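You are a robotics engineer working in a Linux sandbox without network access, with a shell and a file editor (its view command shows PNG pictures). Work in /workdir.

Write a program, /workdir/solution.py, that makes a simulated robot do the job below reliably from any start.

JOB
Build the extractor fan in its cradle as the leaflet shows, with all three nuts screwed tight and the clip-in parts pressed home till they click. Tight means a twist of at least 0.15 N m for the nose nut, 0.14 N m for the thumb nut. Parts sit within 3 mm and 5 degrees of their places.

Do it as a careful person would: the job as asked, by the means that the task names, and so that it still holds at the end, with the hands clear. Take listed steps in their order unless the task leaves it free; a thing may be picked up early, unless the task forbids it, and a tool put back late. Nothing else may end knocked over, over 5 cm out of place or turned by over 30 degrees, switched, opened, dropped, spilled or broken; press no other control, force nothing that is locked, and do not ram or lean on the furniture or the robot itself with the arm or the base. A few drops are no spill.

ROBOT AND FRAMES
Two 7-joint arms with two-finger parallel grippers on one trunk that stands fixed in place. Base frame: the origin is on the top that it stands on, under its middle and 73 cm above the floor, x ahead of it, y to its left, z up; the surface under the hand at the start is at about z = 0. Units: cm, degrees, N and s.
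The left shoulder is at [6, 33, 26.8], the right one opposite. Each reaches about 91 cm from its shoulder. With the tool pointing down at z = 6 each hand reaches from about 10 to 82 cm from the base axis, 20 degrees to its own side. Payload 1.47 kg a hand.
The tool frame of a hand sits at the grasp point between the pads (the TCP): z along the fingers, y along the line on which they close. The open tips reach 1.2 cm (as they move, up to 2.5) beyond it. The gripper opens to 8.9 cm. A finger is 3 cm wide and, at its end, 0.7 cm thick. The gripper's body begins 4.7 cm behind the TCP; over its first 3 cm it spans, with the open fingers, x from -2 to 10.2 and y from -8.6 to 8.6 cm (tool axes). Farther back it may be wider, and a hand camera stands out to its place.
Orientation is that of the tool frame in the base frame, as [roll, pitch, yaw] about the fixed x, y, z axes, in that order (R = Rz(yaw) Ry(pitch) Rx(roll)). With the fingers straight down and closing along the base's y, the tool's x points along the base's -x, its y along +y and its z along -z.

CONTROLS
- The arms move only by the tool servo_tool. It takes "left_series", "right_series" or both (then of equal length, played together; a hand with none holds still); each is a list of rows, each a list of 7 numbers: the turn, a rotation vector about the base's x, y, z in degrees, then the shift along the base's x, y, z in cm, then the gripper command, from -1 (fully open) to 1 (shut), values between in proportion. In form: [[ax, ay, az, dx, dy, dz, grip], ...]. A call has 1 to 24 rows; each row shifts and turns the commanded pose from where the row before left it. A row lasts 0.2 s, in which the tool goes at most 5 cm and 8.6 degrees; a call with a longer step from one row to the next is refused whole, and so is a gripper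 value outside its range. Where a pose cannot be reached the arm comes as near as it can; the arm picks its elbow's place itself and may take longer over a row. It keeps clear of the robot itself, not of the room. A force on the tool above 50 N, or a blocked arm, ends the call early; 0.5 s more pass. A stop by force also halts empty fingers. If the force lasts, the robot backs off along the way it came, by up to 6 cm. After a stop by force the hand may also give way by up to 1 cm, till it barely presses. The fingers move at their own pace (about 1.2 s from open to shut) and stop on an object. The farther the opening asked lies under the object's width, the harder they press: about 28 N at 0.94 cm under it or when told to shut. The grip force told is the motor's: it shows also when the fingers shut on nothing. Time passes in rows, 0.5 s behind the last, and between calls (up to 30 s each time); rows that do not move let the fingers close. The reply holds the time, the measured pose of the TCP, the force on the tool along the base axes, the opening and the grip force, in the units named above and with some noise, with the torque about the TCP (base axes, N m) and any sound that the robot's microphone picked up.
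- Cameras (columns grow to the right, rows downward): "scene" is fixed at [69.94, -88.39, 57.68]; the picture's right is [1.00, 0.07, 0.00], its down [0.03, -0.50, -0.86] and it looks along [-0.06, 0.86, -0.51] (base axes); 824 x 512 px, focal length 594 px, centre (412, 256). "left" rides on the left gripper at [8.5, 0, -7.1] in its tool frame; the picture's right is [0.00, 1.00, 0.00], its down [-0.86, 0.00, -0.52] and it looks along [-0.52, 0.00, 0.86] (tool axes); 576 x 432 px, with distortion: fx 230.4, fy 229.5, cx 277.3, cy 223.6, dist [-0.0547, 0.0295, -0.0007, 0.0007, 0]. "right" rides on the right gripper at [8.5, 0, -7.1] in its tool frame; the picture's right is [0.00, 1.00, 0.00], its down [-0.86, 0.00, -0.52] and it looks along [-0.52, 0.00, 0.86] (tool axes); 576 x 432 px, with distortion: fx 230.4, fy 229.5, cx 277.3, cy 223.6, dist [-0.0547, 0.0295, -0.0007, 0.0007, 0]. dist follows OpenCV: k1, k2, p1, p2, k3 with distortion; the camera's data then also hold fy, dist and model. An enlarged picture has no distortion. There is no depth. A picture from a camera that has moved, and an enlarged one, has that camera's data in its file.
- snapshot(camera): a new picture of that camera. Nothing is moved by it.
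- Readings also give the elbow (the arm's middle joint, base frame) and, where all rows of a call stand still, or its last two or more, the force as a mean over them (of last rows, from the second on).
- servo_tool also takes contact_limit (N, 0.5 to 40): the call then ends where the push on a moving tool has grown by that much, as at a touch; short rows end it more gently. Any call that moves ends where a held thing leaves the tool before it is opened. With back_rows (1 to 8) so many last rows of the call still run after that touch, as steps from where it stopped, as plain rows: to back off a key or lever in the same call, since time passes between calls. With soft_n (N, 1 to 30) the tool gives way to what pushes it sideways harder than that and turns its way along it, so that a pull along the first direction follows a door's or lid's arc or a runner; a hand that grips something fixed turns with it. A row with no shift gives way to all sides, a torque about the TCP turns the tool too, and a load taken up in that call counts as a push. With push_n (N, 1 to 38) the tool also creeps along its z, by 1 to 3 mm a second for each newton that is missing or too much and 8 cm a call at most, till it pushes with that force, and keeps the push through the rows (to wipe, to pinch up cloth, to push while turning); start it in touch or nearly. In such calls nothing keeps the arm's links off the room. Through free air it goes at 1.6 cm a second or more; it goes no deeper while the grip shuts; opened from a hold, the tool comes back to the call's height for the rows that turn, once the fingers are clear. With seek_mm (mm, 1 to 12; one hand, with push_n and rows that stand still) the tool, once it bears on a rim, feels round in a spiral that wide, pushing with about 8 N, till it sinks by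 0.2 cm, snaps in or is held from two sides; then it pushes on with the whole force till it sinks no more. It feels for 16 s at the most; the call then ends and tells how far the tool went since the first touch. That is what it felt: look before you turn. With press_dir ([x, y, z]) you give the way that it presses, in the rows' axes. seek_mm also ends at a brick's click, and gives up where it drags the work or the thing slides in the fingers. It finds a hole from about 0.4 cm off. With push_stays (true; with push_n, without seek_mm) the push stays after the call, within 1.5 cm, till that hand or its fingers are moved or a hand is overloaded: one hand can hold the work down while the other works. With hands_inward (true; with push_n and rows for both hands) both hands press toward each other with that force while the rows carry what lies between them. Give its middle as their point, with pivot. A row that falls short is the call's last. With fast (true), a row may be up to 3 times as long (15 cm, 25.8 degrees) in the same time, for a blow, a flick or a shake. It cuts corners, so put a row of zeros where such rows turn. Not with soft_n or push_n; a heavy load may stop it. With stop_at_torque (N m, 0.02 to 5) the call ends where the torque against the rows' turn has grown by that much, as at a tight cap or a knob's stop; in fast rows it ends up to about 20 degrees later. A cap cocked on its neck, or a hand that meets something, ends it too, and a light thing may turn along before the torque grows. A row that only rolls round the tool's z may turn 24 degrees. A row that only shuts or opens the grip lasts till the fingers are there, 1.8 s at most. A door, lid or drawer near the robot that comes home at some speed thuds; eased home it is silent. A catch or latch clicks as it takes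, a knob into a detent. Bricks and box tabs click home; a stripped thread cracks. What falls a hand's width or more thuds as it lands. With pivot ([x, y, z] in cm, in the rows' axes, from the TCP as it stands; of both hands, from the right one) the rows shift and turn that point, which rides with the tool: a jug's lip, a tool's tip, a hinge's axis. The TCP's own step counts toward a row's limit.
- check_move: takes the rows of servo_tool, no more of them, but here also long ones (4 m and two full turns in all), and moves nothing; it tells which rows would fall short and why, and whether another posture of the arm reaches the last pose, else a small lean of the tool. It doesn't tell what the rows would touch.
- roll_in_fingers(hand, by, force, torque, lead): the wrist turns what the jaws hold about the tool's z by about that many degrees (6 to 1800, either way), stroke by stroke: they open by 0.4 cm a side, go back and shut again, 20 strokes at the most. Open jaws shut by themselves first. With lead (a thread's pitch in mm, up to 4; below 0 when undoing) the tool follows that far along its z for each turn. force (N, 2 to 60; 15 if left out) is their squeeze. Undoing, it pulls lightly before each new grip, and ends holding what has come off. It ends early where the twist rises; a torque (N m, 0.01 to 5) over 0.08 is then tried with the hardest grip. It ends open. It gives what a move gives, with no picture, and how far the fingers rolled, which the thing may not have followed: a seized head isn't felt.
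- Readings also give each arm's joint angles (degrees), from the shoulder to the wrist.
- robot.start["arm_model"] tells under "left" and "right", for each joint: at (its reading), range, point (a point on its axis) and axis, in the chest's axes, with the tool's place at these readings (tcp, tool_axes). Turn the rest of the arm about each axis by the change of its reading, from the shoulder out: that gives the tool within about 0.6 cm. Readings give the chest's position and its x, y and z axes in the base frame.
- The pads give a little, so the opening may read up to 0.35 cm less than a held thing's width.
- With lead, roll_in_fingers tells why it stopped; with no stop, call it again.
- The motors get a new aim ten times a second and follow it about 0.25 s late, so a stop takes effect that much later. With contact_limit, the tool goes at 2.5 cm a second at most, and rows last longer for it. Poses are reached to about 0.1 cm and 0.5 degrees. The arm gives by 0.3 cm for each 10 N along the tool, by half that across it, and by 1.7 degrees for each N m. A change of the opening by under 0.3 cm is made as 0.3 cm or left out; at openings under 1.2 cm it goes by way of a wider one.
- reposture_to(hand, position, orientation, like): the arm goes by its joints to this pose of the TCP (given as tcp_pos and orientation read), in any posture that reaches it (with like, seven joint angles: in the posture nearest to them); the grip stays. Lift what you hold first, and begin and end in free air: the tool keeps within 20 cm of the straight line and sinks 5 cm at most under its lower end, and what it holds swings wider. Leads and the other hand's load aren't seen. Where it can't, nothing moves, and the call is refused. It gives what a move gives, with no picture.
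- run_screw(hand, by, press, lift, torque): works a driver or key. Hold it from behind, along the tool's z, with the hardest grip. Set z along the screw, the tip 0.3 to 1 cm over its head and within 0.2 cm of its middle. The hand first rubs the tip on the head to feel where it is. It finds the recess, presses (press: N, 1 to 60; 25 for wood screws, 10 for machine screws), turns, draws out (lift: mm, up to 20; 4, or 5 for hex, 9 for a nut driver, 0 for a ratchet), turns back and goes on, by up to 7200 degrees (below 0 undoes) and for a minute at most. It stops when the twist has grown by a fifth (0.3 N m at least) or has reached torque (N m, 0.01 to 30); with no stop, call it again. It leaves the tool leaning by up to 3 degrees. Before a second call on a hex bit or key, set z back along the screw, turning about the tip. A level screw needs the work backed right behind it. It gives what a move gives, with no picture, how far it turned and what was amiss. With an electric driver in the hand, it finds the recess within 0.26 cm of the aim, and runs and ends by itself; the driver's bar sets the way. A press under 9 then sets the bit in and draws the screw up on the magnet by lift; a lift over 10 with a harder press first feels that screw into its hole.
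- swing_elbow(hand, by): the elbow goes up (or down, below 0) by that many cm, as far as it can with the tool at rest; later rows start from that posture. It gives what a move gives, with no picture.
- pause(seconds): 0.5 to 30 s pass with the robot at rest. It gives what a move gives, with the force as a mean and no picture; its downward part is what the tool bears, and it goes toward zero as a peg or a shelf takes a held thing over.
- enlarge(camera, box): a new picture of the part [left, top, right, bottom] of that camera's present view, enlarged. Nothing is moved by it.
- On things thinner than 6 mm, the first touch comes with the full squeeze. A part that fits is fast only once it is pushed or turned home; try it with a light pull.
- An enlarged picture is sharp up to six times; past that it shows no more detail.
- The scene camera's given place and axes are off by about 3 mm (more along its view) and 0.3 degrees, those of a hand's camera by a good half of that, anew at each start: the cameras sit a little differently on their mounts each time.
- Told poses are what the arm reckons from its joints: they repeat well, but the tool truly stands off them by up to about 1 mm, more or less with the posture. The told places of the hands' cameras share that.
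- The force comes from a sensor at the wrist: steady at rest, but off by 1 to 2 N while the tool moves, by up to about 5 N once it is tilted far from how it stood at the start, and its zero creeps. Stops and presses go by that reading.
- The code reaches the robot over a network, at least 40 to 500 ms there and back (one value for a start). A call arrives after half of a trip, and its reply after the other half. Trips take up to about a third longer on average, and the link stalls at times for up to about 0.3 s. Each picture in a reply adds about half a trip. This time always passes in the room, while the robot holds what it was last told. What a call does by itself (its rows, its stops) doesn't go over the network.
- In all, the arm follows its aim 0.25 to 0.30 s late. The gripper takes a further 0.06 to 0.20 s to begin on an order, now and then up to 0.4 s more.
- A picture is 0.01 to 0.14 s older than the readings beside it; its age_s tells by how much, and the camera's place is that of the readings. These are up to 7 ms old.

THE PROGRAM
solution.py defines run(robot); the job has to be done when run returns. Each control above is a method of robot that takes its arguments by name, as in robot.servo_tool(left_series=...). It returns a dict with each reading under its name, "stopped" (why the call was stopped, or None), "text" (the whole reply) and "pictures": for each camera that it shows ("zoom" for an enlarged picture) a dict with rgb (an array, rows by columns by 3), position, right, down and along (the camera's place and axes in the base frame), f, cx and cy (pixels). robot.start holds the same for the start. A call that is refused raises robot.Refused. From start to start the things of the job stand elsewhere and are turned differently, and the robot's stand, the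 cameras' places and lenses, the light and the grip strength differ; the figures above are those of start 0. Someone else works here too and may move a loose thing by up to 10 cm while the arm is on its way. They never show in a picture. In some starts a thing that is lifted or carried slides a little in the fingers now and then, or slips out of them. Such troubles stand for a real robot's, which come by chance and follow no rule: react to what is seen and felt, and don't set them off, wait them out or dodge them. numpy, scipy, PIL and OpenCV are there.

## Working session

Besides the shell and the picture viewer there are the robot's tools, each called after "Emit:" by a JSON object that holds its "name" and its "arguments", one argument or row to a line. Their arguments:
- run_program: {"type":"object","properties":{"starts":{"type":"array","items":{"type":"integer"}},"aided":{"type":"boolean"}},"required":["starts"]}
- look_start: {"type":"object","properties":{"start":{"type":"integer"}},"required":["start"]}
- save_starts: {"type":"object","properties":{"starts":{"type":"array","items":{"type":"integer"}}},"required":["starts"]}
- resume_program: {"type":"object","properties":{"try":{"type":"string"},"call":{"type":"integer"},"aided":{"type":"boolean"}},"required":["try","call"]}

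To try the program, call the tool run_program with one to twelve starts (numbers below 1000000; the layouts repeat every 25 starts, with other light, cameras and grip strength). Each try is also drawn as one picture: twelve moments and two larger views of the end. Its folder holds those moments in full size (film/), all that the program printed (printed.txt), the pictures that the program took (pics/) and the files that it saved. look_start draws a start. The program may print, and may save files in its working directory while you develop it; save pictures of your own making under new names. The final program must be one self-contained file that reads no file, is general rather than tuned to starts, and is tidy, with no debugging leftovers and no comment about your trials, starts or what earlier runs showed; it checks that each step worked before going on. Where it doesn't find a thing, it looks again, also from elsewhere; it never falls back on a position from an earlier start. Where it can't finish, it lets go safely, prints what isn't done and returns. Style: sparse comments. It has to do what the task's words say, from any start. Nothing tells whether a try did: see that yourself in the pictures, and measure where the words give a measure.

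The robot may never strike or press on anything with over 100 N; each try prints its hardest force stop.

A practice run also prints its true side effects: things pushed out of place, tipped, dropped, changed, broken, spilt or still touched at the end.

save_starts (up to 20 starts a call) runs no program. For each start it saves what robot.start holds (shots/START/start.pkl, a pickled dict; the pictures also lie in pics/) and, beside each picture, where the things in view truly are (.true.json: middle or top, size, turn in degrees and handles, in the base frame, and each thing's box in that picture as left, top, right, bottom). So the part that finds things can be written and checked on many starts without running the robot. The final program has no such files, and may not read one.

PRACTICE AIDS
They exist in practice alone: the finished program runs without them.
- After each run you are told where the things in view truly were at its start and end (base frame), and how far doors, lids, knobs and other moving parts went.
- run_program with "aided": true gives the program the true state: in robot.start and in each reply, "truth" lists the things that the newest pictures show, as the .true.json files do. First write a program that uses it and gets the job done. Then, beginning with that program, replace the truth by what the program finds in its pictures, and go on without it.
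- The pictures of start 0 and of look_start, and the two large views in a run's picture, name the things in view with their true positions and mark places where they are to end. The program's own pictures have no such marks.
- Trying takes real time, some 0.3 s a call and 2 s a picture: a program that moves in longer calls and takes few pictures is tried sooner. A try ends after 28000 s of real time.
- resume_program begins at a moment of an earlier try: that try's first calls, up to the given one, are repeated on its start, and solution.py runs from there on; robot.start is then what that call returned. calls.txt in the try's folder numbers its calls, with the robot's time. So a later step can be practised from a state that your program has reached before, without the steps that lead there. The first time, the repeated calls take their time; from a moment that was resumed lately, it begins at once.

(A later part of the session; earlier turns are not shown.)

```bash
cd /workdir && cat src/d_bench.py src/b_parts.py
```

```text
# ---------------------------------------------------------------- what lies where

class Thing:
    def __init__(self, kind):
        self.kind, self.pose, self.last_seen = kind, None, None
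        self.loose, self.top_known, self.views = True, False, []

    @property
    def body(self):
        return self.kind.body.at(self.pose)

    @property
    def middle(self):
        return self.pose(self.kind.middle)

    @property
    def flat(self):
        up = np.abs(self.pose.R[2])
        return up.max() > 0.997 or self.kind.round and up[2] < 0.07

    def forget(self):
        self.last_seen = self.middle if self.pose else self.last_seen
        self.pose, self.top_known, self.views = None, False, []


def centred(kind, middle, R):
    return Pose(middle - R @ kind.middle, R)


def flipped(kind, pose):
    return centred(kind, pose(kind.middle), pose.R @ turn(Y, 180))


def nearest(views, point):
    return sorted((view for view in views if view.shows(point)), key=lambda view: length(view.cam.p - point))[:3]


class Bench:
    CELL = 0.25
    MAP = np.stack(np.meshgrid(np.arange(16, 80, CELL), np.arange(-64, 50, CELL), 0.0, indexing='ij'), -1)[:, :, 0]

    def __init__(self):
        self.housing, self.mat = Thing(HOUSING), Thing(MAT)
        self.things = [Thing(kind) for kind in KIT]
        self.clutter = Blocks()

    def bodies(self, *without):
        known = [t.body for t in [self.housing] + self.things if t.pose and t not in without]
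        return sum(known, CRADLE.at(self.housing.pose) if self.housing.pose else Blocks())

    def base(self, seat):
        return next((t for t in self.things if t.kind is seat.base), self.housing)

    def around(self, thing, pose):
        others = self.bodies(thing)
        return others[others.distance(pose(thing.kind.middle)) < thing.kind.radius + 12]

    def obstacles(self, *without):
        table = Blocks.spanning((-50, 150, -150, 150, -50, self.mat.pose.p[2] - MAT_HEIGHT))
        return self.bodies(*without) + self.clutter + self.mat.body + table + ARM_BASES

    def off_mat(self, points):
        """How far points lie beyond the mat's edges, along its x and y; below 0 within."""
        return np.abs(self.mat.pose.local(points))[..., :2] - MAT.body.half[0, :2]

    def ground(self, points, margin=0.0):
        return self.mat.pose.p[2] - MAT_HEIGHT * (self.off_mat(points).max(-1) > margin)

    def lowered(self, kind, pose):
        points = kind.shape.underside(pose)
        return pose.shifted((self.ground(points) - points[:, 2]).max() * Z)

    def levelled(self, kind, pose, lean=20):
        """The nearest pose that lies flat on the mat or the table, if this one nearly does."""
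        up, middle = pose.R[2], pose(kind.middle)
        face = np.round(up / np.abs(up).max() * 0.51) if kind.spin or abs(up[2]) > 0.7 else unit(up * [1, 1, 0])
        flat = centred(kind, middle, turn(unit(np.cross(pose.R @ face, Z)), angle(up, face)) @ pose.R)
        drop = self.ground(middle, 0.3) - kind.shape.underside(flat)[:, 2].min()
        return flat.shifted(drop * Z) if abs(drop) < 0.6 and angle(up, face) < lean else None

    def refit(self, thing, pose, views, reaches=(0.5, 0.3, 0.2, 0.12, 0.08)):
        """Fits a loose thing, as lying flat where the pictures allow that."""
        kind, others, lying = thing.kind, self.around(thing, pose), belief([1, 1, 0.03], [0.1, 0.1, 20])
        if kind in LONG and abs(pose.R[2, 1]) < 0.5:
            pose, _ = best(fit(kind.shape, pose.shifted(k * pose.R[:, 1]), views, (0.5, 0.3, 0.15), lying, others)
                           for k in (0, -0.9, 0.9, -1.8, 1.8))
        free, match = fit(kind.shape, pose, views, reaches, belief([1, 1, 0.3], [10, 10, 20]), others)
        flat, flat_match = best(fit(kind.shape, flat, views, reaches, lying, others)
                                for flat in (self.levelled(kind, pose), self.levelled(kind, free)) if flat)
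        if flat:
            propped = (np.abs(self.off_mat(flat(kind.middle)).max()) < kind.radius
                       or kind.body.at(flat).clearance(others) < 0.1)
            if flat_match > (0.92 if propped else 0.75) * match:
                return flat, flat_match
        return free, match

    def tone_map(self, tone, views, height, known):
        points = self.MAP + np.asarray(height)[..., None] * Z
        total, count = np.zeros((2,) + points.shape[:2], np.float32)
        for view in views:
            seen = view.unexplained(points, known)
            if seen.any():
                part = np.ix_(seen.any(1), seen.any(0))
                total[part] += view.tone(tone, points[part]) * seen[part]
                count += seen
        return (total + 0.003) / (count + 0.01)

    def outlines(self, tones, body, yaws, margin=3):
        """How well the body's outline from above, at the best of these turns, fits a patch at each place of the map."""
        n = int(length(body.corners[:, :2]).max() / self.CELL) + margin + 2
        grid = np.stack(np.meshgrid(*[np.arange(-n, n + 1) * self.CELL] * 2, -20.0, indexing='ij'), -1)[:, :, 0]
        scores = []
        for yaw in yaws:
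            inside = body.around(yaw).hide(1e5 * Z, grid).astype(np.float32)
            ring = cv2.dilate(inside, np.ones((2 * margin + 1,) * 2)) - inside
            scores.append(cv2.filter2D(tones, -1, inside / inside.sum() - ring / ring.sum()))
        return np.max(scores, 0), yaws[np.argmax(scores, 0)]

    def candidates(self, kind, tone, rest, views, known, floor, most):
        """Places and turns at which the kind, lying so on the floor, fits a patch of the tone."""
        body = kind.body.at(centred(kind, 0 * Z, rest))
        rise = -body.corners[:, 2].min()
        level = floor + rise + (body[:1].corners[:, 2].max() if kind.radius > 6.2 else 0.3 * min(rise, 1.5))
        tones = self.tone_map(tone, views, level, known) * (floor > -1)
        period = (kind.spin or 1) if abs(rest[2, 2]) > 0.5 else 180 if kind in MARKED + LONG else 360
        yaws = np.arange(0, period, np.clip(40 / kind.radius, 5, 22.5))
        score, yaw = self.outlines(tones, body, yaws)
        for _ in range(most):
            i = np.unravel_index(score.argmax(), score.shape)
            if score[i] < 0.15:
                return
            yield self.MAP[i] + (floor + rise + 0 * score)[i] * Z, yaw[i], yaws
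            score[length(self.MAP - self.MAP[i]) < min(kind.radius, 2.5)] = 0

    def find_clutter(self, views):
        """The leaflet, a board that leans back from the front of its foot, and the cloth beside it."""
        table, known = self.mat.pose.p[2] - MAT_HEIGHT, self.bodies()
        near = self.mat.pose.local(self.MAP)[..., 0] < -MAT.body.half[0, 0] - 0.5
        foot = Blocks.spanning((-6, 0, -21, 21, 0, 1))
        score, yaw = self.outlines(self.tone_map('grey', views, table, known) * near, foot, np.arange(-16, 17.0), 4)
        i = np.unravel_index(score.argmax(), score.shape)
        board = Blocks.spanning((-1, 0, -21.3, 21.3, 0, 30.3), (-10, 0, -21.3, 21.3, 0, 20))
        self.clutter = board.at(Pose(self.MAP[i] + table * Z, turn(Z, yaw[i])) * Pose([-0.3, 0, 0.4], turn(Y, -30)))
        cloth = ((self.tone_map('yellow', views, table + 1, known) > 0.45) & near).astype(np.uint8)
        cloth = cv2.morphologyEx(cv2.morphologyEx(cloth, cv2.MORPH_CLOSE, np.ones((3, 3))), cv2.MORPH_OPEN, np.ones((13, 13)))
        x, y, _ = self.MAP[cloth > 0].T
        for row in np.unique(x // 2):
            band = y[x // 2 == row]
            self.clutter += Blocks.spanning((2 * row, 2 * row + 2, band.min(), band.max(), table, table + 4.5))

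    def find_housing(self, views):
        results = []
        for middle, yaw, _ in self.candidates(HOUSING, 'white', UPRIGHT, views, Blocks(), PLATE_HEIGHT - 5.8, 4):
            for back in (0, 180):
                pose = slide(HOUSING.shape, centred(HOUSING, middle, turn(Z, yaw + back)), views, 2.5)
                results.append(fit(HOUSING.shape, pose, views, (0.8, 0.6, 0.4, 0.3), belief([2, 2, 0.05], [0.3, 0.3, 5])))
        return best(results)

    def guesses(self, kind, rest, middle, yaw, yaws):
        """Poses to start a fit from: flat, and leaning where the mat's edge is near or the fan lies under it."""
        if kind.radius > 8 or kind is SLAT:
            yaws = [yaw, yaw + 90][:1 + (kind is FRAME)]
        poses = [centred(kind, middle, turn(Z, a) @ rest) for a in yaws]
        beyond = self.off_mat(middle)
        if middle[2] > PLATE_HEIGHT:
            leans = (10, -10) if kind.radius > 6 else (25, -25)
            poses += [centred(kind, middle, turn(Z, a) @ turn(axis, lean) @ rest) for a, axis, lean in product(yaws, (X, Y), leans)]
        elif -1 < beyond.max() < kind.radius:
            side = beyond.argmax()
            out = self.mat.pose.R[:, side] * np.sign(self.mat.pose.local(middle)[side])
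            for pose in list(poses):
                own = [way for way in np.r_[pose.R.T, -pose.R.T] if 0.6 < way @ out < 0.97 and 0 < kind.spin]
                poses += [self.lowered(kind, centred(kind, middle, turn(np.cross(Z, way), lean) @ pose.R))
                          for way in [out] + own for lean in ((12,) if kind.spin % 90 or kind.radius > 6 else (15, 30, 45))]
        return poses

    def likeliest(self, thing, poses, views, reach):
        kind, others = thing.kind, self.around(thing, poses[0])
        poses = [slide(kind.shape, pose, views, reach, others) for pose in poses]
        for reaches, keep in (((0.4, 0.3), 6), ((0.3, 0.2), 2)):
            fits = [fit(kind.shape, pose, views, reaches, belief([1, 1, 0.2], [5, 5, 15]), others) for pose in poses]
            poses = [pose for pose, _ in sorted(fits, key=lambda f: -f[1])[:keep]]
        return best(self.refit(thing, pose, views, (0.3, 0.2, 0.15, 0.1)) for pose in poses)

    def credible(self, thing, pose, views):
        """From 0 to 1: whether the thing shows its own colour at this pose, and stands clear of the others."""
        kind, others, points = thing.kind, self.around(thing, pose), pose(thing.kind.core)
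        tone = kind.tone + ' chrome' * (kind in (MOTOR, FRAME, *LONG))
        tones = np.concatenate([view.tone(tone, points)[view.shows(points, others)] for view in views] + [[0]])
        solid = self.bodies(thing, *[t for t in self.things if t.kind is IMPELLER])
        like_cloth = tone == 'yellow' and self.clutter.distance(points).min(initial=9) < 1.5
        return min(1, 0.25 + 1.3 * tones.mean()) * (kind in MARKED or solid.distance(points).min() > 0) * (1 - 0.25 * like_cloth)

    def sightings(self, thing, views, on_fan):
        """Where the thing may lie: (rest, middle, likeliest yaw, all yaws)."""
        kind, tone = thing.kind, thing.kind.tone
        floors, known = [self.ground(self.MAP)], self.bodies(thing) + self.clutter[:1]
        if on_fan:
            over = (np.abs(self.housing.pose.local(self.MAP)[..., :2] + [2.5, 0]) < [13, 11]).all(-1)
            tall = any(t.kind in (COVER, FRAME) and not t.loose for t in self.things)
            floors = [np.where(over, PLATE_HEIGHT + rise, -9) for rise in (4.3, 0.1)[not tall:]]
            known = sum((t.body for t in self.things if t.pose and t.kind is kind), Blocks())
            tone = 'dull' if kind in (SLAT, THUMB_NUT) else tone
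        for floor, rest in product(floors, kind.rests):
            yield from ((rest, *place) for place in self.candidates(kind, tone, rest, views, known, floor, 3))

    def search(self, thing, views, on_fan=False):
        """The pose in which the pictures show this thing best, with a score from 0 to 1."""
        kind, results = thing.kind, []
        for rest, middle, yaw, yaws in self.sightings(thing, views, on_fan):
            near = nearest(views, middle)
            pose, match = self.likeliest(thing, self.guesses(kind, rest, middle, yaw, yaws), near, min(kind.radius / 2, 2))
            while 0.4 < match < 0.78:
                shaken = [centred(kind, pose(kind.middle), turn(axis, 12) @ pose.R) for axis in np.r_[EYE, -EYE]]
                other, better = self.likeliest(thing, shaken, near, 0.6)
                if better < match + 0.02:
                    break
                pose, match = other, better
            results.append((pose, match * self.credible(thing, pose, near) * (1 if rest is kind.rests[0] or kind is SLAT else 0.88)))
            note('   ', kind.name, round(match, 2), round(results[-1][1], 2), show(pose), level=2)  # dev
            if results[-1][1] > 0.8:
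                break
        return best(results)


# ---------------------------------------------------------------- the kit, as the leaflet shows it

UPRIGHT, ON_SIDE, ON_END, UPTURNED = EYE, turn(X, 90), turn(Y, 90), turn(X, 180)


class Kind:
    """A part's model. Its origin is the middle of its underside.

    spin: the turn about z that leaves it alike (0: round). handles: (span, axes that the jaws may close along).
    tips: how high over its underside the fingertips are when it is fitted. rests: how it may lie, likeliest first.
    """

    def __init__(self, name, tone, shape, body, spin, tips=0.0, handles=None, rests=(UPRIGHT, ON_SIDE, UPTURNED)):
        self.name, self.tone, self.shape, self.body = name, tone, shape, body
        self.spin, self.tips, self.rests = spin, tips, rests
        self.round = spin not in (90, 180, 360)
        self.handles = [(Blocks.spanning(s), axes) for s, axes in handles] if handles else [(body[:1], (0, 1, 2))]
        self.core = np.concatenate([handle.mid + 0.55 * handle.half * CORNERS for handle, _ in self.handles])
        self.middle = np.average(body.mid, 0, body.half.prod(1))
        self.radius = length(body.corners - self.middle).max()


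def span(hx, hy, z0, z1, x=0.0, y=0.0):
    return x - hx, x + hx, y - hy, y + hy, z0, z1


def blade(k):
    u, r = np.linspace(-1, 1, 8), np.linspace(1.9, 4.6, 8)
    for u, r in ((u, 4.6 + 0 * u), (0 * r - 1, r), (0 * r + 1, r)):
        a = np.radians(k * 360 / 7 + 17.5 * u - 1.75 * (4.6 - r))
        yield np.c_[r * np.cos(a), r * np.sin(a), 0.85 + 0.63 * u]


def nut(name, tone, r, top):
    shape = Shape(rod(r, 0, 1.55, bevel=0.12), rod(0.6 * r, 1.55, top, edges=False), rod(0.3, 0, 1, cut=True))
    return Kind(name, tone, shape, Blocks.disc(r, 0, top), 0, 0.3, [(span(r, r, 0, 1.55), (0, 1))])


def module(name, tone, hx, hy, top):
    return Kind(name, tone, Shape(box(hx, hy, 0, top, bevel=0.08)), Blocks.spanning(span(hx, hy, 0, top)), 180, 1.05,
                rests=(ON_SIDE, UPRIGHT, ON_END))


STUDS = [(-6.95, 6.95), (6.95, -6.95)]
NOTCHES = [-5.0, -2.5, 0.0, 2.5, 5.0]
BOARD = -10.59
PLATE_HEIGHT, MAT_HEIGHT = 7.1, 1.2
PITCH, TIGHT = 0.1, 0.25

HOUSING = Kind('housing', 'white', Shape(
    box(10.5, 8, -0.3, 0, x=-2.5, edges=False), rod(5.3, -5.8, 0, edges=False), rod(5, -5.8, 0, cut=True),
    box(1.95, 7.6, 0, 1, x=BOARD, bevel=0.03), box(0.86, 1.56, 0.2, 1, BOARD, -4.6, cut=True),
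    box(0.66, 1.86, 0.2, 1, BOARD, 4.4, cut=True), rod(0.95, 0.2, 1, BOARD, cut=True),
    box(2.21, 2.21, -5.5, -3.8, bevel=0.03), box(1.85, 1.85, -5.2, -3.8, cut=True),
    *[rod(0.21, 0, 5.43, x, y, bevel=0.05) for x, y in STUDS], step=0.3,
    wires=[np.linspace([x, -7.4, 0], [x, 7.4, 0], 30) for x in (-13, 8)]
    + [np.linspace([-12.4, y, 0], [7.4, y, 0], 40) for y in (-7.97, 7.97)]),
    Blocks.spanning((5, 8, -8, 8, -0.3, 0), (-13, -8, -8, 8, -0.3, 0), span(1.95, 7.6, 0, 1, BOARD),
                    *[span(0.21, 0.21, 0, 5.43, x, y) for x, y in STUDS])
    + Blocks.spanning((5, 8, -8, 8, -0.3, 0)).around(90, 180, 270)
    + Blocks.spanning((5, 5.9, -2.4, 2.4, -5.8, 0)).around(*range(0, 360, 45)), 360, rests=(UPRIGHT,))
CRADLE = Blocks.spanning((-13.9, 9, 6.5, 9.1, -5.9, -0.3), (-13.9, 9, 8.1, 9.1, -5.9, 0.05),
                         (-13.9, 9, -9.1, -6.5, -5.9, -0.3), (-13.9, 9, -9.1, -8.1, -5.9, 0.05))
MAT = Kind('mat', 'mat', Shape(box(15.8, 42.5, -1.2, 0), step=0.8), Blocks.spanning(span(15.8, 42.5, -1.2, 0)), 180)
MAT_UNDER_HOUSING = Pose([-2, 0, MAT_HEIGHT - PLATE_HEIGHT])
ARM_BASES = Blocks.spanning(span(9, 9, 0, 38, 6, 33), span(9, 9, 0, 38, 6, -33))

MOTOR = Kind('motor', 'dark orange', Shape(
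    box(1.78, 1.78, 0, 2.8, bevel=0.05), rod(1.55, 2.8, 2.87, bevel=0.03), rod(0.62, 2.87, 3.7, bevel=0.05),
    rod(0.29, 3.7, 7.4, bevel=0.05)),
    Blocks.spanning(span(1.8, 1.8, 0, 2.8), span(0.6, 0.6, 2.8, 3.7), span(0.3, 0.3, 3.7, 7.4)), 90, 1.7,
    [(span(1.8, 1.8, 0, 2.8), (0, 1))], rests=(UPRIGHT, ON_SIDE))
HOOD = Kind('hood', 'dark', Shape(
    box(2.19, 2.19, 0, 2, bevel=0.05), box(1.85, 1.85, 0, 1.6, cut=True), rod(0.8, 1.6, 2, cut=True)),
    Blocks.spanning(span(2.2, 2.2, 0, 2)), 90, 0.4)
IMPELLER = Kind('impeller', 'orange', Shape(
    rod(1.61, 0, 2.8, bevel=0.05), rod(0.33, 0, 2.8, cut=True), wires=[w for k in range(7) for w in blade(k)]),
    Blocks.disc(1.6, 0, 2.8) + Blocks.disc(4.6, 0.1, 1.55), 360 / 7, 1.8,
    [(span(1.65, 1.65, 1.55, 2.8), (0, 1))], rests=(UPRIGHT,))
NOSE_NUT = nut('nose nut', 'dark', 1.37, 1.9)
THUMB_NUT = nut('thumb nut', 'chrome', 1.02, 1.8)
TIMER = module('timer module', 'blue', 1.8, 0.6, 2.5)
TERMINAL = module('terminal block', 'green', 1.5, 0.8, 2.2)
CAPACITOR = Kind('capacitor', 'yellow', Shape(rod(0.905, 0.12, 2.4), rod(0.785, 0, 2.52)),
                 Blocks.disc(0.9, 0, 2.5), 0, 1.05, [(span(0.9, 0.9, 0, 2.5), (0, 1, 2))], rests=(ON_SIDE, UPRIGHT))
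COVER = Kind('wiring cover', 'white', Shape(
    box(2.34, 8, 0, 3.6, bevel=0.03, corner=0.3), box(2, 7.65, 0, 3, cut=True), rod(0.52, 3, 3.6, cut=True), step=0.3),
    Blocks.spanning(span(2.35, 8, 0, 3.6)), 180, 1.2, [(span(2.35, 2, 0, 3.6, y=y), (0, 2)) for y in (0, -5.7, 5.7)],
    rests=(UPRIGHT, ON_END, UPTURNED))
FRAME = Kind('front frame', 'white', Shape(
    box(8.02, 8.02, 0, 4.4, bevel=0.03, corner=0.5), box(6.2, 5.8, 0, 4.4, cut=True),
    *[box(0.49, 6.55, 3.7, 4.4, x, cut=True) for x in NOTCHES], *[rod(0.29, 0, 4.4, x, y, cut=True) for x, y in STUDS],
    step=0.3),
    Blocks.spanning(span(0.9, 8, 0, 4.4, x=7.1), span(8, 1.1, 0, 4.4, y=6.9)).around(0, 180), 180, 1.6,
    [(span(0.9, 2, 0, 4.4, x=s * 7.1), (0,)) for s in (-1, 1)] + [(span(2, 1.1, 0, 4.4, y=s * 6.9), (1,)) for s in (-1, 1)],
    rests=(UPRIGHT,))
LENS = Kind('pilot lens', 'red', Shape(rod(0.8, 0.45, 1.36), rod(0.51, 1.36, 1.65), rod(0.47, 0, 0.45), step=0.12),
            Blocks.disc(0.8, 0.45, 1.65) + Blocks.spanning(span(0.45, 0.45, 0, 0.45)), 0, 0.6,
            [(span(0.8, 0.8, 0.45, 1.4), (0, 1))])
SLAT = Kind('slat', 'white', Shape(box(0.45, 6.49, 0, 1.59, bevel=0.05), step=0.3),
            Blocks.spanning(span(0.45, 6.5, 0, 1.6)), 180, 0.9, [(span(0.45, 2, 0, 1.6, y=y), (0, 2)) for y in (0, -4.5, 4.5)],
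            rests=(UPRIGHT, ON_END))
KIT = [FRAME, COVER, *[SLAT] * 5, IMPELLER, HOOD, NOSE_NUT, MOTOR, THUMB_NUT, THUMB_NUT, TERMINAL, CAPACITOR, TIMER, LENS]
MARKED, LONG, SQUAT = (TIMER, TERMINAL, CAPACITOR), (SLAT, COVER), (NOSE_NUT, THUMB_NUT, LENS)


class Seat:
    """A part's place in the frame of its base. It meets the base at the height entry over that, and is free at clear."""

    def __init__(self, kind, fix, at, entry, clear=None, yaw=0, base=HOUSING):
        self.kind, self.fix, self.base = kind, fix, base
        self.pose, self.entry, self.clear = Pose(at, turn(Z, yaw)), entry, clear or entry


SEATS = [
    Seat(MOTOR, 'set', (0, 0, -5.2), 1.4, 5.2),
    Seat(HOOD, 'click', (0, 0, -3.8), 1.4, 6.0),
    Seat(IMPELLER, 'set', (0, 0, -1.6), 3.8),
    Seat(NOSE_NUT, 'screw', (0, 0, 1.2), 1.0),
    Seat(TIMER, 'click', (BOARD, 4.4, 0.2), 0.8, yaw=90),
    Seat(CAPACITOR, 'click', (BOARD, 0, 0.2), 0.8),
    Seat(TERMINAL, 'click', (BOARD, -4.6, 0.2), 0.8, yaw=90),
    Seat(COVER, 'click', (BOARD, 0, 0), 1.0, 2.8),
    Seat(FRAME, 'set', (0, 0, 0), 5.4),
    *[Seat(THUMB_NUT, 'screw', (x, y, 4.4), 1.15) for x, y in STUDS],
    Seat(LENS, 'click', (0, 0, 3.15), 0.45, base=COVER),
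    *[Seat(SLAT, 'click', (x, 0, 3.7), 0.7, base=FRAME) for x in NOTCHES],
]
```

```bash
cd /workdir && cat src/c_vision.py src/z_dev.txt; cat dev/off.py; cat dev/t9.py
```

```text
# ---------------------------------------------------------------- vision

# Ranges of (blueness, greenness, brightness) against the mat's colour in the same picture.
TONES = {
    'white': ((-0.58, -0.22), (-0.1, 0.1), (0.35, 9)),
    'dark': ((-0.58, -0.2), (-0.1, 0.1), (-9, 0.35)),
    'chrome': ((-0.72, -0.2), (-0.1, 0.12), (-0.2, 9)),
    'orange': ((-9, -1.05), (-0.2, 0.27), (-0.6, 9)),
    'yellow': ((-9, -1.0), (0.27, 9), (-9, 9)),
    'red': ((-9, -0.6), (-9, -0.2), (-9, 9)),
    'green': ((-0.7, 9), (0.25, 9), (-9, 9)),
    'blue': ((0.17, 9), (-0.3, 0.08), (-9, 9)),
    'grey': ((-0.63, -0.25), (-0.1, 0.1), (-0.3, 9)),
}


def hues(rgb):
    r, g, b = np.moveaxis(np.log(rgb + 8), -1, 0)
    return np.stack([b - r, g - (r + b) / 2, (r + g + b) / 3], -1)


class View:
    """A picture, with the place of its camera and the blocks of the hand that stand in it."""

    def __init__(self, picture, hand=Blocks()):
        self.image = picture['rgb'].astype(np.float32)
        self.size = np.array(self.image.shape[1::-1])
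        axes = np.array([picture[k] for k in ('right', 'down', 'along')], float).T
        self.cam = Pose(picture['position'], Rotation.from_matrix(axes).as_matrix())
        self.f = np.array([picture['f'], picture.get('fy') or picture['f']])
        self.centre = np.array([picture['cx'], picture['cy']]) - 0.5
        self.dist = picture.get('dist')
        self.hand = hand
        self.mat = np.array([0.45, 0.0, 4.5])
        pixels = hues(self.image[::6, ::6]).reshape(-1, 3)
        self.white = np.percentile(pixels[:, 2], 85)
        for _ in range(3):
            alike = (np.abs(pixels - self.mat) < [0.17, 0.1, 1.0]).all(1)
            if alike.mean() > 0.03:
                self.mat = np.median(pixels[alike], 0)

    def project(self, points):
        q = self.cam.local(points)
        xy = q[..., :2] / np.maximum(q[..., 2:], 0.5)
        if self.dist is not None:
            k1, k2, p1, p2, _ = self.dist
            x, y = xy[..., 0], xy[..., 1]
            r2 = x * x + y * y
            g = 1 + k1 * r2 + k2 * r2 * r2
            xy = np.stack([x * g + 2 * p1 * x * y + p2 * (r2 + 2 * x * x),
                           y * g + 2 * p2 * x * y + p1 * (r2 + 2 * y * y)], -1)
        return xy * self.f + self.centre

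    def pixel(self, point):
        return self.cam.local(point)[2] / self.f[0]

    def shows(self, points, others=Blocks()):
        uv = self.project(points)
        return ((uv > 4) & (uv < self.size - 5)).all(-1) & ~(self.hand + others).hide(self.cam.p, points)

    def colours(self, points):
        uv = np.atleast_3d(self.project(points).astype(np.float32).T).T
        return cv2.remap(self.image, uv, None, cv2.INTER_LINEAR, borderMode=cv2.BORDER_REPLICATE).reshape(points.shape)

    def tone(self, names, points):
        """From 0 to 1: how well the picture's colour at these points fits one of the tones."""
        hue = hues(self.colours(points))
        if names == 'dull':
            return np.clip(2 * (self.white - hue[..., 2]), 0, 1)
        ranges = [np.transpose(TONES[name]) + self.mat for name in names.split()]
        depth = [(np.minimum(hue - low, high - hue) / [0.12, 0.08, 0.2]).min(-1) for low, high in ranges]
        return np.clip(np.max(depth, 0) + 0.5, 0, 1)

    def unexplained(self, points, known):
        """Which points of a map fall on picture that neither the hand nor a known thing covers."""
        mask = np.ones(self.image.shape[:2], np.uint8)
        for corners in (self.hand + known).grown(0.1).corners.reshape(-1, 8, 3):
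            if self.cam.local(corners)[:, 2].min() > 1:
                cv2.fillConvexPoly(mask, cv2.convexHull(np.round(self.project(corners)).astype(np.int32)), 0)
        return cv2.remap(mask, self.project(points).astype(np.float32), None, cv2.INTER_NEAREST) > 0

    def profiles(self, shape, pose, reach, others):
        """Edge points in view, their normals, and the picture's contrast at distances s along those."""
        point, normal, along = shape.seen_from(pose.local(self.cam.p))
        shown = self.shows(pose(point), others)
        P, N, T = pose(point[shown]), normal[shown] @ pose.R.T, along[shown] @ pose.R.T
        if len(P) < 4:
            return P[:0], N[:0], np.arange(5.0), np.zeros((0, 5)), 1.0
        pixel = self.pixel(P.mean(0))
        ds = max(0.6 * pixel, reach / 10)
        n = max(4, int(np.ceil(reach / ds))) + 2
        line = P[:, None] + N[:, None] * (np.arange(-n, n + 1) * ds)[:, None]
        colour = sum(self.colours(line + T[:, None] * k * pixel) for k in (-1.5, 0, 1.5)) / 3
        slope = length(colour[:, 3:] + colour[:, 2:-1] - colour[:, 1:-2] - colour[:, :-3])
        return P, N, (np.arange(2 * n - 2) - n + 1.5) * ds, slope / (colour.mean((1, 2))[:, None] + 25), pixel

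    def edges(self, shape, pose, reach, others):
        """Edge points in view, their normals, how far along those the picture shows the edge, weight and match."""
        P, N, s, slope, pixel = self.profiles(shape, pose, reach, others)
        inner = slope[:, 1:-1]
        peak = (inner >= slope[:, 2:]) & (inner > slope[:, :-2])
        k = (np.minimum(inner, 0.5 + 0.1 * inner) * np.exp(-(s[1:-1] / s[-1]) ** 2) * peak).argmax(1)
        a, b, c = (slope[np.arange(len(P)), k + i] for i in range(3))
        offset = s[k + 1] + (s[1] - s[0]) * np.clip(0.5 * (a - c) / np.minimum(a - 2 * b + c, -1e-6), -0.5, 0.5)
        clear = np.clip((b - 0.04) / 0.15, 0, 1) * peak.any(1)
        weight = clear / (1 + (offset / (0.4 * reach + 0.5 * pixel)) ** 2) ** 2 / (0.04 + pixel) ** 2
        return P, N, offset, weight, clear * np.exp(-0.5 * (offset / (0.03 + 0.5 * pixel + 0.15 * reach)) ** 2)


def belief(shift, tilt, R=EYE, lever=0 * Z):
    """Information matrix for a pose that is known to these spreads (cm, degrees) along the axes R, at the lever's end."""
    axes = np.kron(np.eye(2), R.T) @ np.block([[EYE, np.cross(EYE, lever).T], [0 * EYE, EYE]])
    return axes.T @ np.diag(np.r_[np.ones(3) * shift, np.radians(np.ones(3) * tilt)] ** -2.0) @ axes


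def slide(shape, pose, views, reach, others=Blocks(), plane=EYE[:2]):
    """Tries all shifts within reach in a plane and takes the one that puts the most contrast under the edges."""
    steps = np.array([(a, b) for a, b in product(range(-10, 11), repeat=2) if a * a + b * b <= 104])
    shifts, votes = steps @ plane * reach / 10, 0
    for view in views:
        _, N, s, slope, _ = view.profiles(shape, pose, reach, others)
        k = np.clip(np.round((N @ shifts.T - s[0]) / (s[1] - s[0])), 0, len(s) - 1).astype(int)
        votes = votes + np.take_along_axis(np.tanh(slope / 0.4), k, 1).sum(0)
    return pose.shifted(shifts[np.argmax(votes * (1 - 0.005 * length(steps)))])


def fit(shape, pose, views, reaches, prior, others=Blocks(), anchor=None):
    """Draws a shape's edges onto the edges in the pictures. Gives the pose and the share of its edges that match."""
    anchor = anchor or pose
    for reach in reaches:
        H, g, match = prior.copy(), prior @ pose.step_to(anchor), []
        for view in views:
            P, N, offset, weight, matching = view.edges(shape, pose, reach, others)
            J = np.c_[N, np.cross(P - pose.p, N)]
            # Blur and glare make a thing look a little larger or smaller; that must not pass for distance.
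            swell = weight @ J / (weight.sum() + (0.01 + 0.5 * view.pixel(pose.p)) ** -2)
            H, g, match = H + ((J - swell).T * weight) @ J, g + ((J - swell).T * weight) @ offset, match + list(matching)
        pose = pose.nudged(np.linalg.solve(H, g))
    return pose, sum(match) / (len(match) + 5)


def best(fits):
    return max(fits, key=lambda f: f[1], default=(None, 0))


def fit_camera(pose, views, others):
    """From views of the housing with the hand turned different ways: its pose, and how the camera sits askew."""
    told, skew = [view.cam for view in views], np.zeros(6)
    level = Pose([*pose.p[:2], PLATE_HEIGHT], turn(Z, pose.yaw))
    prior = block_diag(belief([1, 1, 0.01], [0.3, 0.3, 5]), belief(0.2, 0.2))
    pose = slide(HOUSING.shape, level, views, 1.2, others)
    for reach in (0.6, 0.6, 0.5, 0.4, 0.3, 0.3, 0.2, 0.12, 0.08, 0.08):
        H, g = prior.copy(), prior @ np.r_[pose.step_to(level), -skew]
        for view in views:
            P, N, offset, weight, _ = view.edges(HOUSING.shape, pose, reach, others)
            J = np.c_[N, np.cross(P - pose.p, N), -N @ view.cam.R, -np.cross(P - view.cam.p, N) @ view.cam.R]
            H, g = H + (J.T * weight) @ J, g + (J.T * weight) @ offset
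        step = np.linalg.solve(H, g)
        pose, skew = pose.nudged(step[:6]), skew + step[6:]
        for view, cam in zip(views, told):
            view.cam = cam * Pose().nudged(skew)
    return pose, Pose().nudged(skew)


def marked_end(kind, pose, view, others):
    """1 where the screws, or the capacitor's print, show the pose's z to be the top, -1 the other way, 0 unseen."""
    hx, hy, hz = kind.handles[0][0].half[0]
    if kind is CAPACITOR:
        a, z = np.meshgrid(np.radians(np.arange(0, 360, 3)), np.arange(-0.6, 0.61, 0.03))
        out = np.stack([np.cos(a), np.sin(a), 0 * a], -1)
        points = pose(hx * out + (hz + z)[..., None] * Z)
        seen = view.shows(points, others) & (((out @ pose.R.T) * unit(view.cam.p - points)).sum(-1) > 0.35)
        red = view.colours(points)[..., 0]
        ink = seen.all(0) & (red < 0.75 * np.percentile(red, 75, axis=0))
        offset = z[ink].mean() if ink.sum() > 15 else 0
        return int(np.sign(offset)) if abs(offset) > 0.1 else 0
    for end in (1, -1):
        face = pose(np.stack(np.broadcast_arrays(np.linspace(-0.85, 0.85, 41)[:, None] * hx,
                                                 np.linspace(-0.5, 0.5, 9) * hy, hz + end * hz), -1))
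        if angle(view.cam.p - face[20, 4], end * pose.R[:, 2]) < 68 and view.shows(face, others).mean() > 0.8:
            blueness = hues(view.colours(face))[..., 0]
            screws = (blueness < np.percentile(blueness, 70) - 0.35).mean()
            return end if screws > 0.1 else -end if screws < 0.03 else 0
    return 0


# ---- dev hooks
import pickle, time, sys, os, json
np.set_printoptions(precision=2, suppress=True, linewidth=170)
CFG = json.load(open('/workdir/dev/cfg.json')) if os.path.exists('/workdir/dev/cfg.json') else {}
def show(p): return f"{np.round(p.p,2)} {np.round(Rotation.from_matrix(p.R).as_euler('xyz',degrees=True),1)}"
LOG = open('log.txt', 'w'); CALLS = [0]; KEPT = [0]
def note(*a, level=1):
    if level <= 1: print(*a, file=LOG, flush=True)
def note_call(name, arguments, reply, heard):
    CALLS[0] += 1
    s = reply.get('stopped')
    if s and name != 'enlarge' and 'as much as was asked' not in s and 'amount asked' not in s: note('    stopped:', name, s[:130])
    if heard: note('   ', heard)
def held_step(a, b, tool):
    g = a.local(tool([0, 0, 1.8]))
    return f"{np.round((b(g)-a(g))@tool.R,2)} {np.round(np.degrees(turn_between(a.R,b.R))@tool.R,1)}"
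def keep(view, what, kind, pose, others=Blocks()):
    im = view.image.astype(np.uint8)[:, :, ::-1].copy()
    P, N, d, _, w = view.edges(kind.shape, pose, 0.08, others)
    for p, ww in zip(view.project(P), w):
        cv2.circle(im, (int(round(p[0]*16)), int(round(p[1]*16))), 20, (0, 255, 0) if ww > 0.4 else (0, 0, 255), -1, cv2.LINE_AA, 4)
    KEPT[0] += 1; cv2.imwrite(f'k{KEPT[0]:03d}_{what}_{kind.name.split()[-1]}.jpg', im, [1, 80])
    LOG.write(f'  [k{KEPT[0]}]\n') if CFG.get('marks') else 0
def pack(v): return dict(rgb=v.image.astype(np.uint8), position=v.cam.p, right=v.cam.R[:,0], down=v.cam.R[:,1], along=v.cam.R[:,2], f=v.f[0], fy=v.f[1], cx=v.centre[0]+.5, cy=v.centre[1]+.5, hand=(v.hand.mid, v.hand.half, v.hand.axes))
def checkpoint(b):
    P = lambda p: p and (p.p, p.R)
    B = lambda k: (k.mid, k.half, k.axes)
    start = b.link.robot.start
    state = dict(n=SEATS.index(b.todo[0]), calls=CALLS[0], housing=P(b.bench.housing.pose), clutter=B(b.bench.clutter),
                 things=[(P(t.pose), t.loose, t.top_known) for t in b.bench.things],
                 arms=[(a.offset, P(a.skew), a.command) for a in b.arms],
                 start=FIRST[0] or {k: v for k, v in start.items()})
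    pickle.dump(state, open(f"ck{state['n']:02d}.pkl", 'wb'))
    note(f"== step {state['n']} {b.todo[0].kind.name} call {CALLS[0]} t={b.link.reply['time_s']:.0f}")
    if state['n'] >= CFG.get('stop', 99): raise Trouble('dev stop')
FIRST = [None]
_Builder = Builder
def Builder(robot):
    return _Builder(robot) if robot.start['time_s'] < 1 else robot
def resumed(b):
    if isinstance(b, _Builder):
        if 'only' in CFG: b.todo = [SEATS[i] for i in CFG['only']]
        return b
    robot = b; state = pickle.load(open(CFG['resume'], 'rb'))
    class Proxy:
        start = state['start']
        def __getattr__(self, k): return getattr(robot, k)
    b = _Builder(Proxy()); FIRST[0] = state['start']; CALLS[0] = state['calls']
    b.link.reply = {**state['start'], **robot.start}
    b.link.call('pause', seconds=0.5)
    b.bench.housing.pose = Pose(*state['housing']); b.bench.mat.pose = b.bench.housing.pose * MAT_UNDER_HOUSING
    b.bench.clutter = Blocks(*state['clutter'])
    for t, (p, loose, top) in zip(b.bench.things, state['things']): t.pose, t.loose, t.top_known = p and Pose(*p), loose, top
    for a, (o, s, c) in zip(b.arms, state['arms']): a.offset, a.skew, a.command = o, Pose(*s), c
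    for a in b.arms: a.mind(b.bench.clutter)
    b.planner = Planner(b.bench, b.arms); b.todo = [SEATS[i] for i in CFG.get('only', range(len(SEATS))) if i >= state['n']]
    return b
def true_state(reply, thing):
    T = [t for t in reply.get('truth') or [] if length(np.array(t['centre']) - thing.middle) < 2.5 and thing.kind.name.split()[-1] in t['name']]
    return ' '.join(f"TRUE {t['centre']} yaw {t['yaw']} tilt {t['tilt']}" for t in sorted(T, key=lambda t: length(np.array(t['centre']) - thing.middle))[:1])
import os; os.makedirs('/tmp/w',exist_ok=True); os.chdir('/tmp/w')
exec(open('/workdir/solution.py').read())
def from_ck(path):
    state=pickle.load(open('/workdir/runs/'+path,'rb'))
    class Fake: start=state['start']
    b=_Builder(Fake())
    b.bench.housing.pose = Pose(*state['housing']); b.bench.mat.pose = b.bench.housing.pose * MAT_UNDER_HOUSING
    b.bench.clutter = Blocks(*state['clutter'])
    for t, (p, loose, top) in zip(b.bench.things, state['things']): t.pose, t.loose, t.top_known = p and Pose(*p), loose, top
    for a, (o, s, c) in zip(b.arms, state['arms']): a.offset, a.skew, a.command = o, Pose(*s), c
    if path<'026':
        c=b.bench.clutter[:1]; R=c.axes[0].T; foot=c.mid[0]-R@[-3.8,0,16.5]; P=Pose(foot,R@turn(Y,38))
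        board = Blocks.spanning((-1, 0, -21.3, 21.3, 0, 30.3), (-10, 0, -21.3, 21.3, 0, 20))
        b.bench.clutter=board.at(P*Pose([-0.3, 0, 0.4], turn(Y, -30)))+b.bench.clutter[1:]
    for a in b.arms: a.mind(b.bench.clutter)
    b.planner = Planner(b.bench, b.arms); b.todo = SEATS[state['n']:]
    return b
def rpy(p,e): return Pose(p,Rotation.from_euler('xyz',e,degrees=True).as_matrix())
def thing_of(b,kind): return next(t for t in b.bench.things if t.kind is kind and t.loose)
def pic(run,n,b=None,arm=None):
    import json; from PIL import Image
    d=json.load(open(f'/workdir/runs/{run}/pics/{n:03d}_zoom.json')); d['rgb']=np.array(Image.open(f'/workdir/runs/{run}/pics/{n:03d}_zoom.png').convert('RGB'))
    return d
exec(open('/workdir/dev/off.py').read())
import glob
def plan(path):
    b=from_ck(path); P=b.planner; B=b.bench; out=[]
    for seat in SEATS:
        t0=time.time(); ths=[t for t in B.things if t.kind is seat.kind and t.loose and t.pose]
        if not ths: out.append('MISSING '+seat.kind.name); continue
        th=min(ths,key=lambda t:(t.pose.tilt//10,t.middle[0]*(-1 if seat.pose.p[0]>6 else 1)))
        if seat.kind is COVER:
            for t in B.things:
                if t.loose and t.pose and t.kind not in (COVER,FRAME) and P.hemmed_in(t):
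                    m=P.aside(t,P.taken); out.append(f'early {t.kind.name} {m and np.round(m[3].p)}')
                    if m: t.pose=m[3]
        if th.kind in MARKED and FLIP: th.pose=flipped(th.kind,th.pose)
        line=''
        for k in range(6):
            m=P.next_move(th,seat)
            if m is None: line+=' STUCK'; break
            t,arm,g,place=m; tool=t.pose*g.hold
            line+=f" {arm.side[0]}{'' if t is th else '['+t.kind.name+']'}{angle(tool.R[:,2],-Z):.0f}{'*' if g.slack<.5 else ''}{'!' if P.margin<.1 else ''}{'' if any(abs(g.width-w)<.02 for _,_,w in closings(t.kind,t.pose.R[2])) else 'SKEW'}"
            if place is None: break
            t.pose=place
        th.pose=B.base(seat).pose*seat.pose; th.loose=False
        dt=time.time()-t0
        if line.count(' ')>(2 if th.kind in MARKED else 1) or dt>4 or any(c in line for c in '*![S'): out.append(f'{seat.kind.name[:5]}{line}'+(f' ({dt:.0f}s)' if dt>4 else ''))
    return f'{path[4:11]}: '+' | '.join(out)
FLIP='-f' in sys.argv
if __name__=='__main__':
    from multiprocessing import Pool
    cv2.setNumThreads(1)
    with Pool(2) as p:
        for r in p.imap(plan,sorted(f[len('/workdir/runs/'):] for f in glob.glob('/workdir/runs/0[23][41]_start*/ck00.pkl'))): print(r,flush=True)
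```

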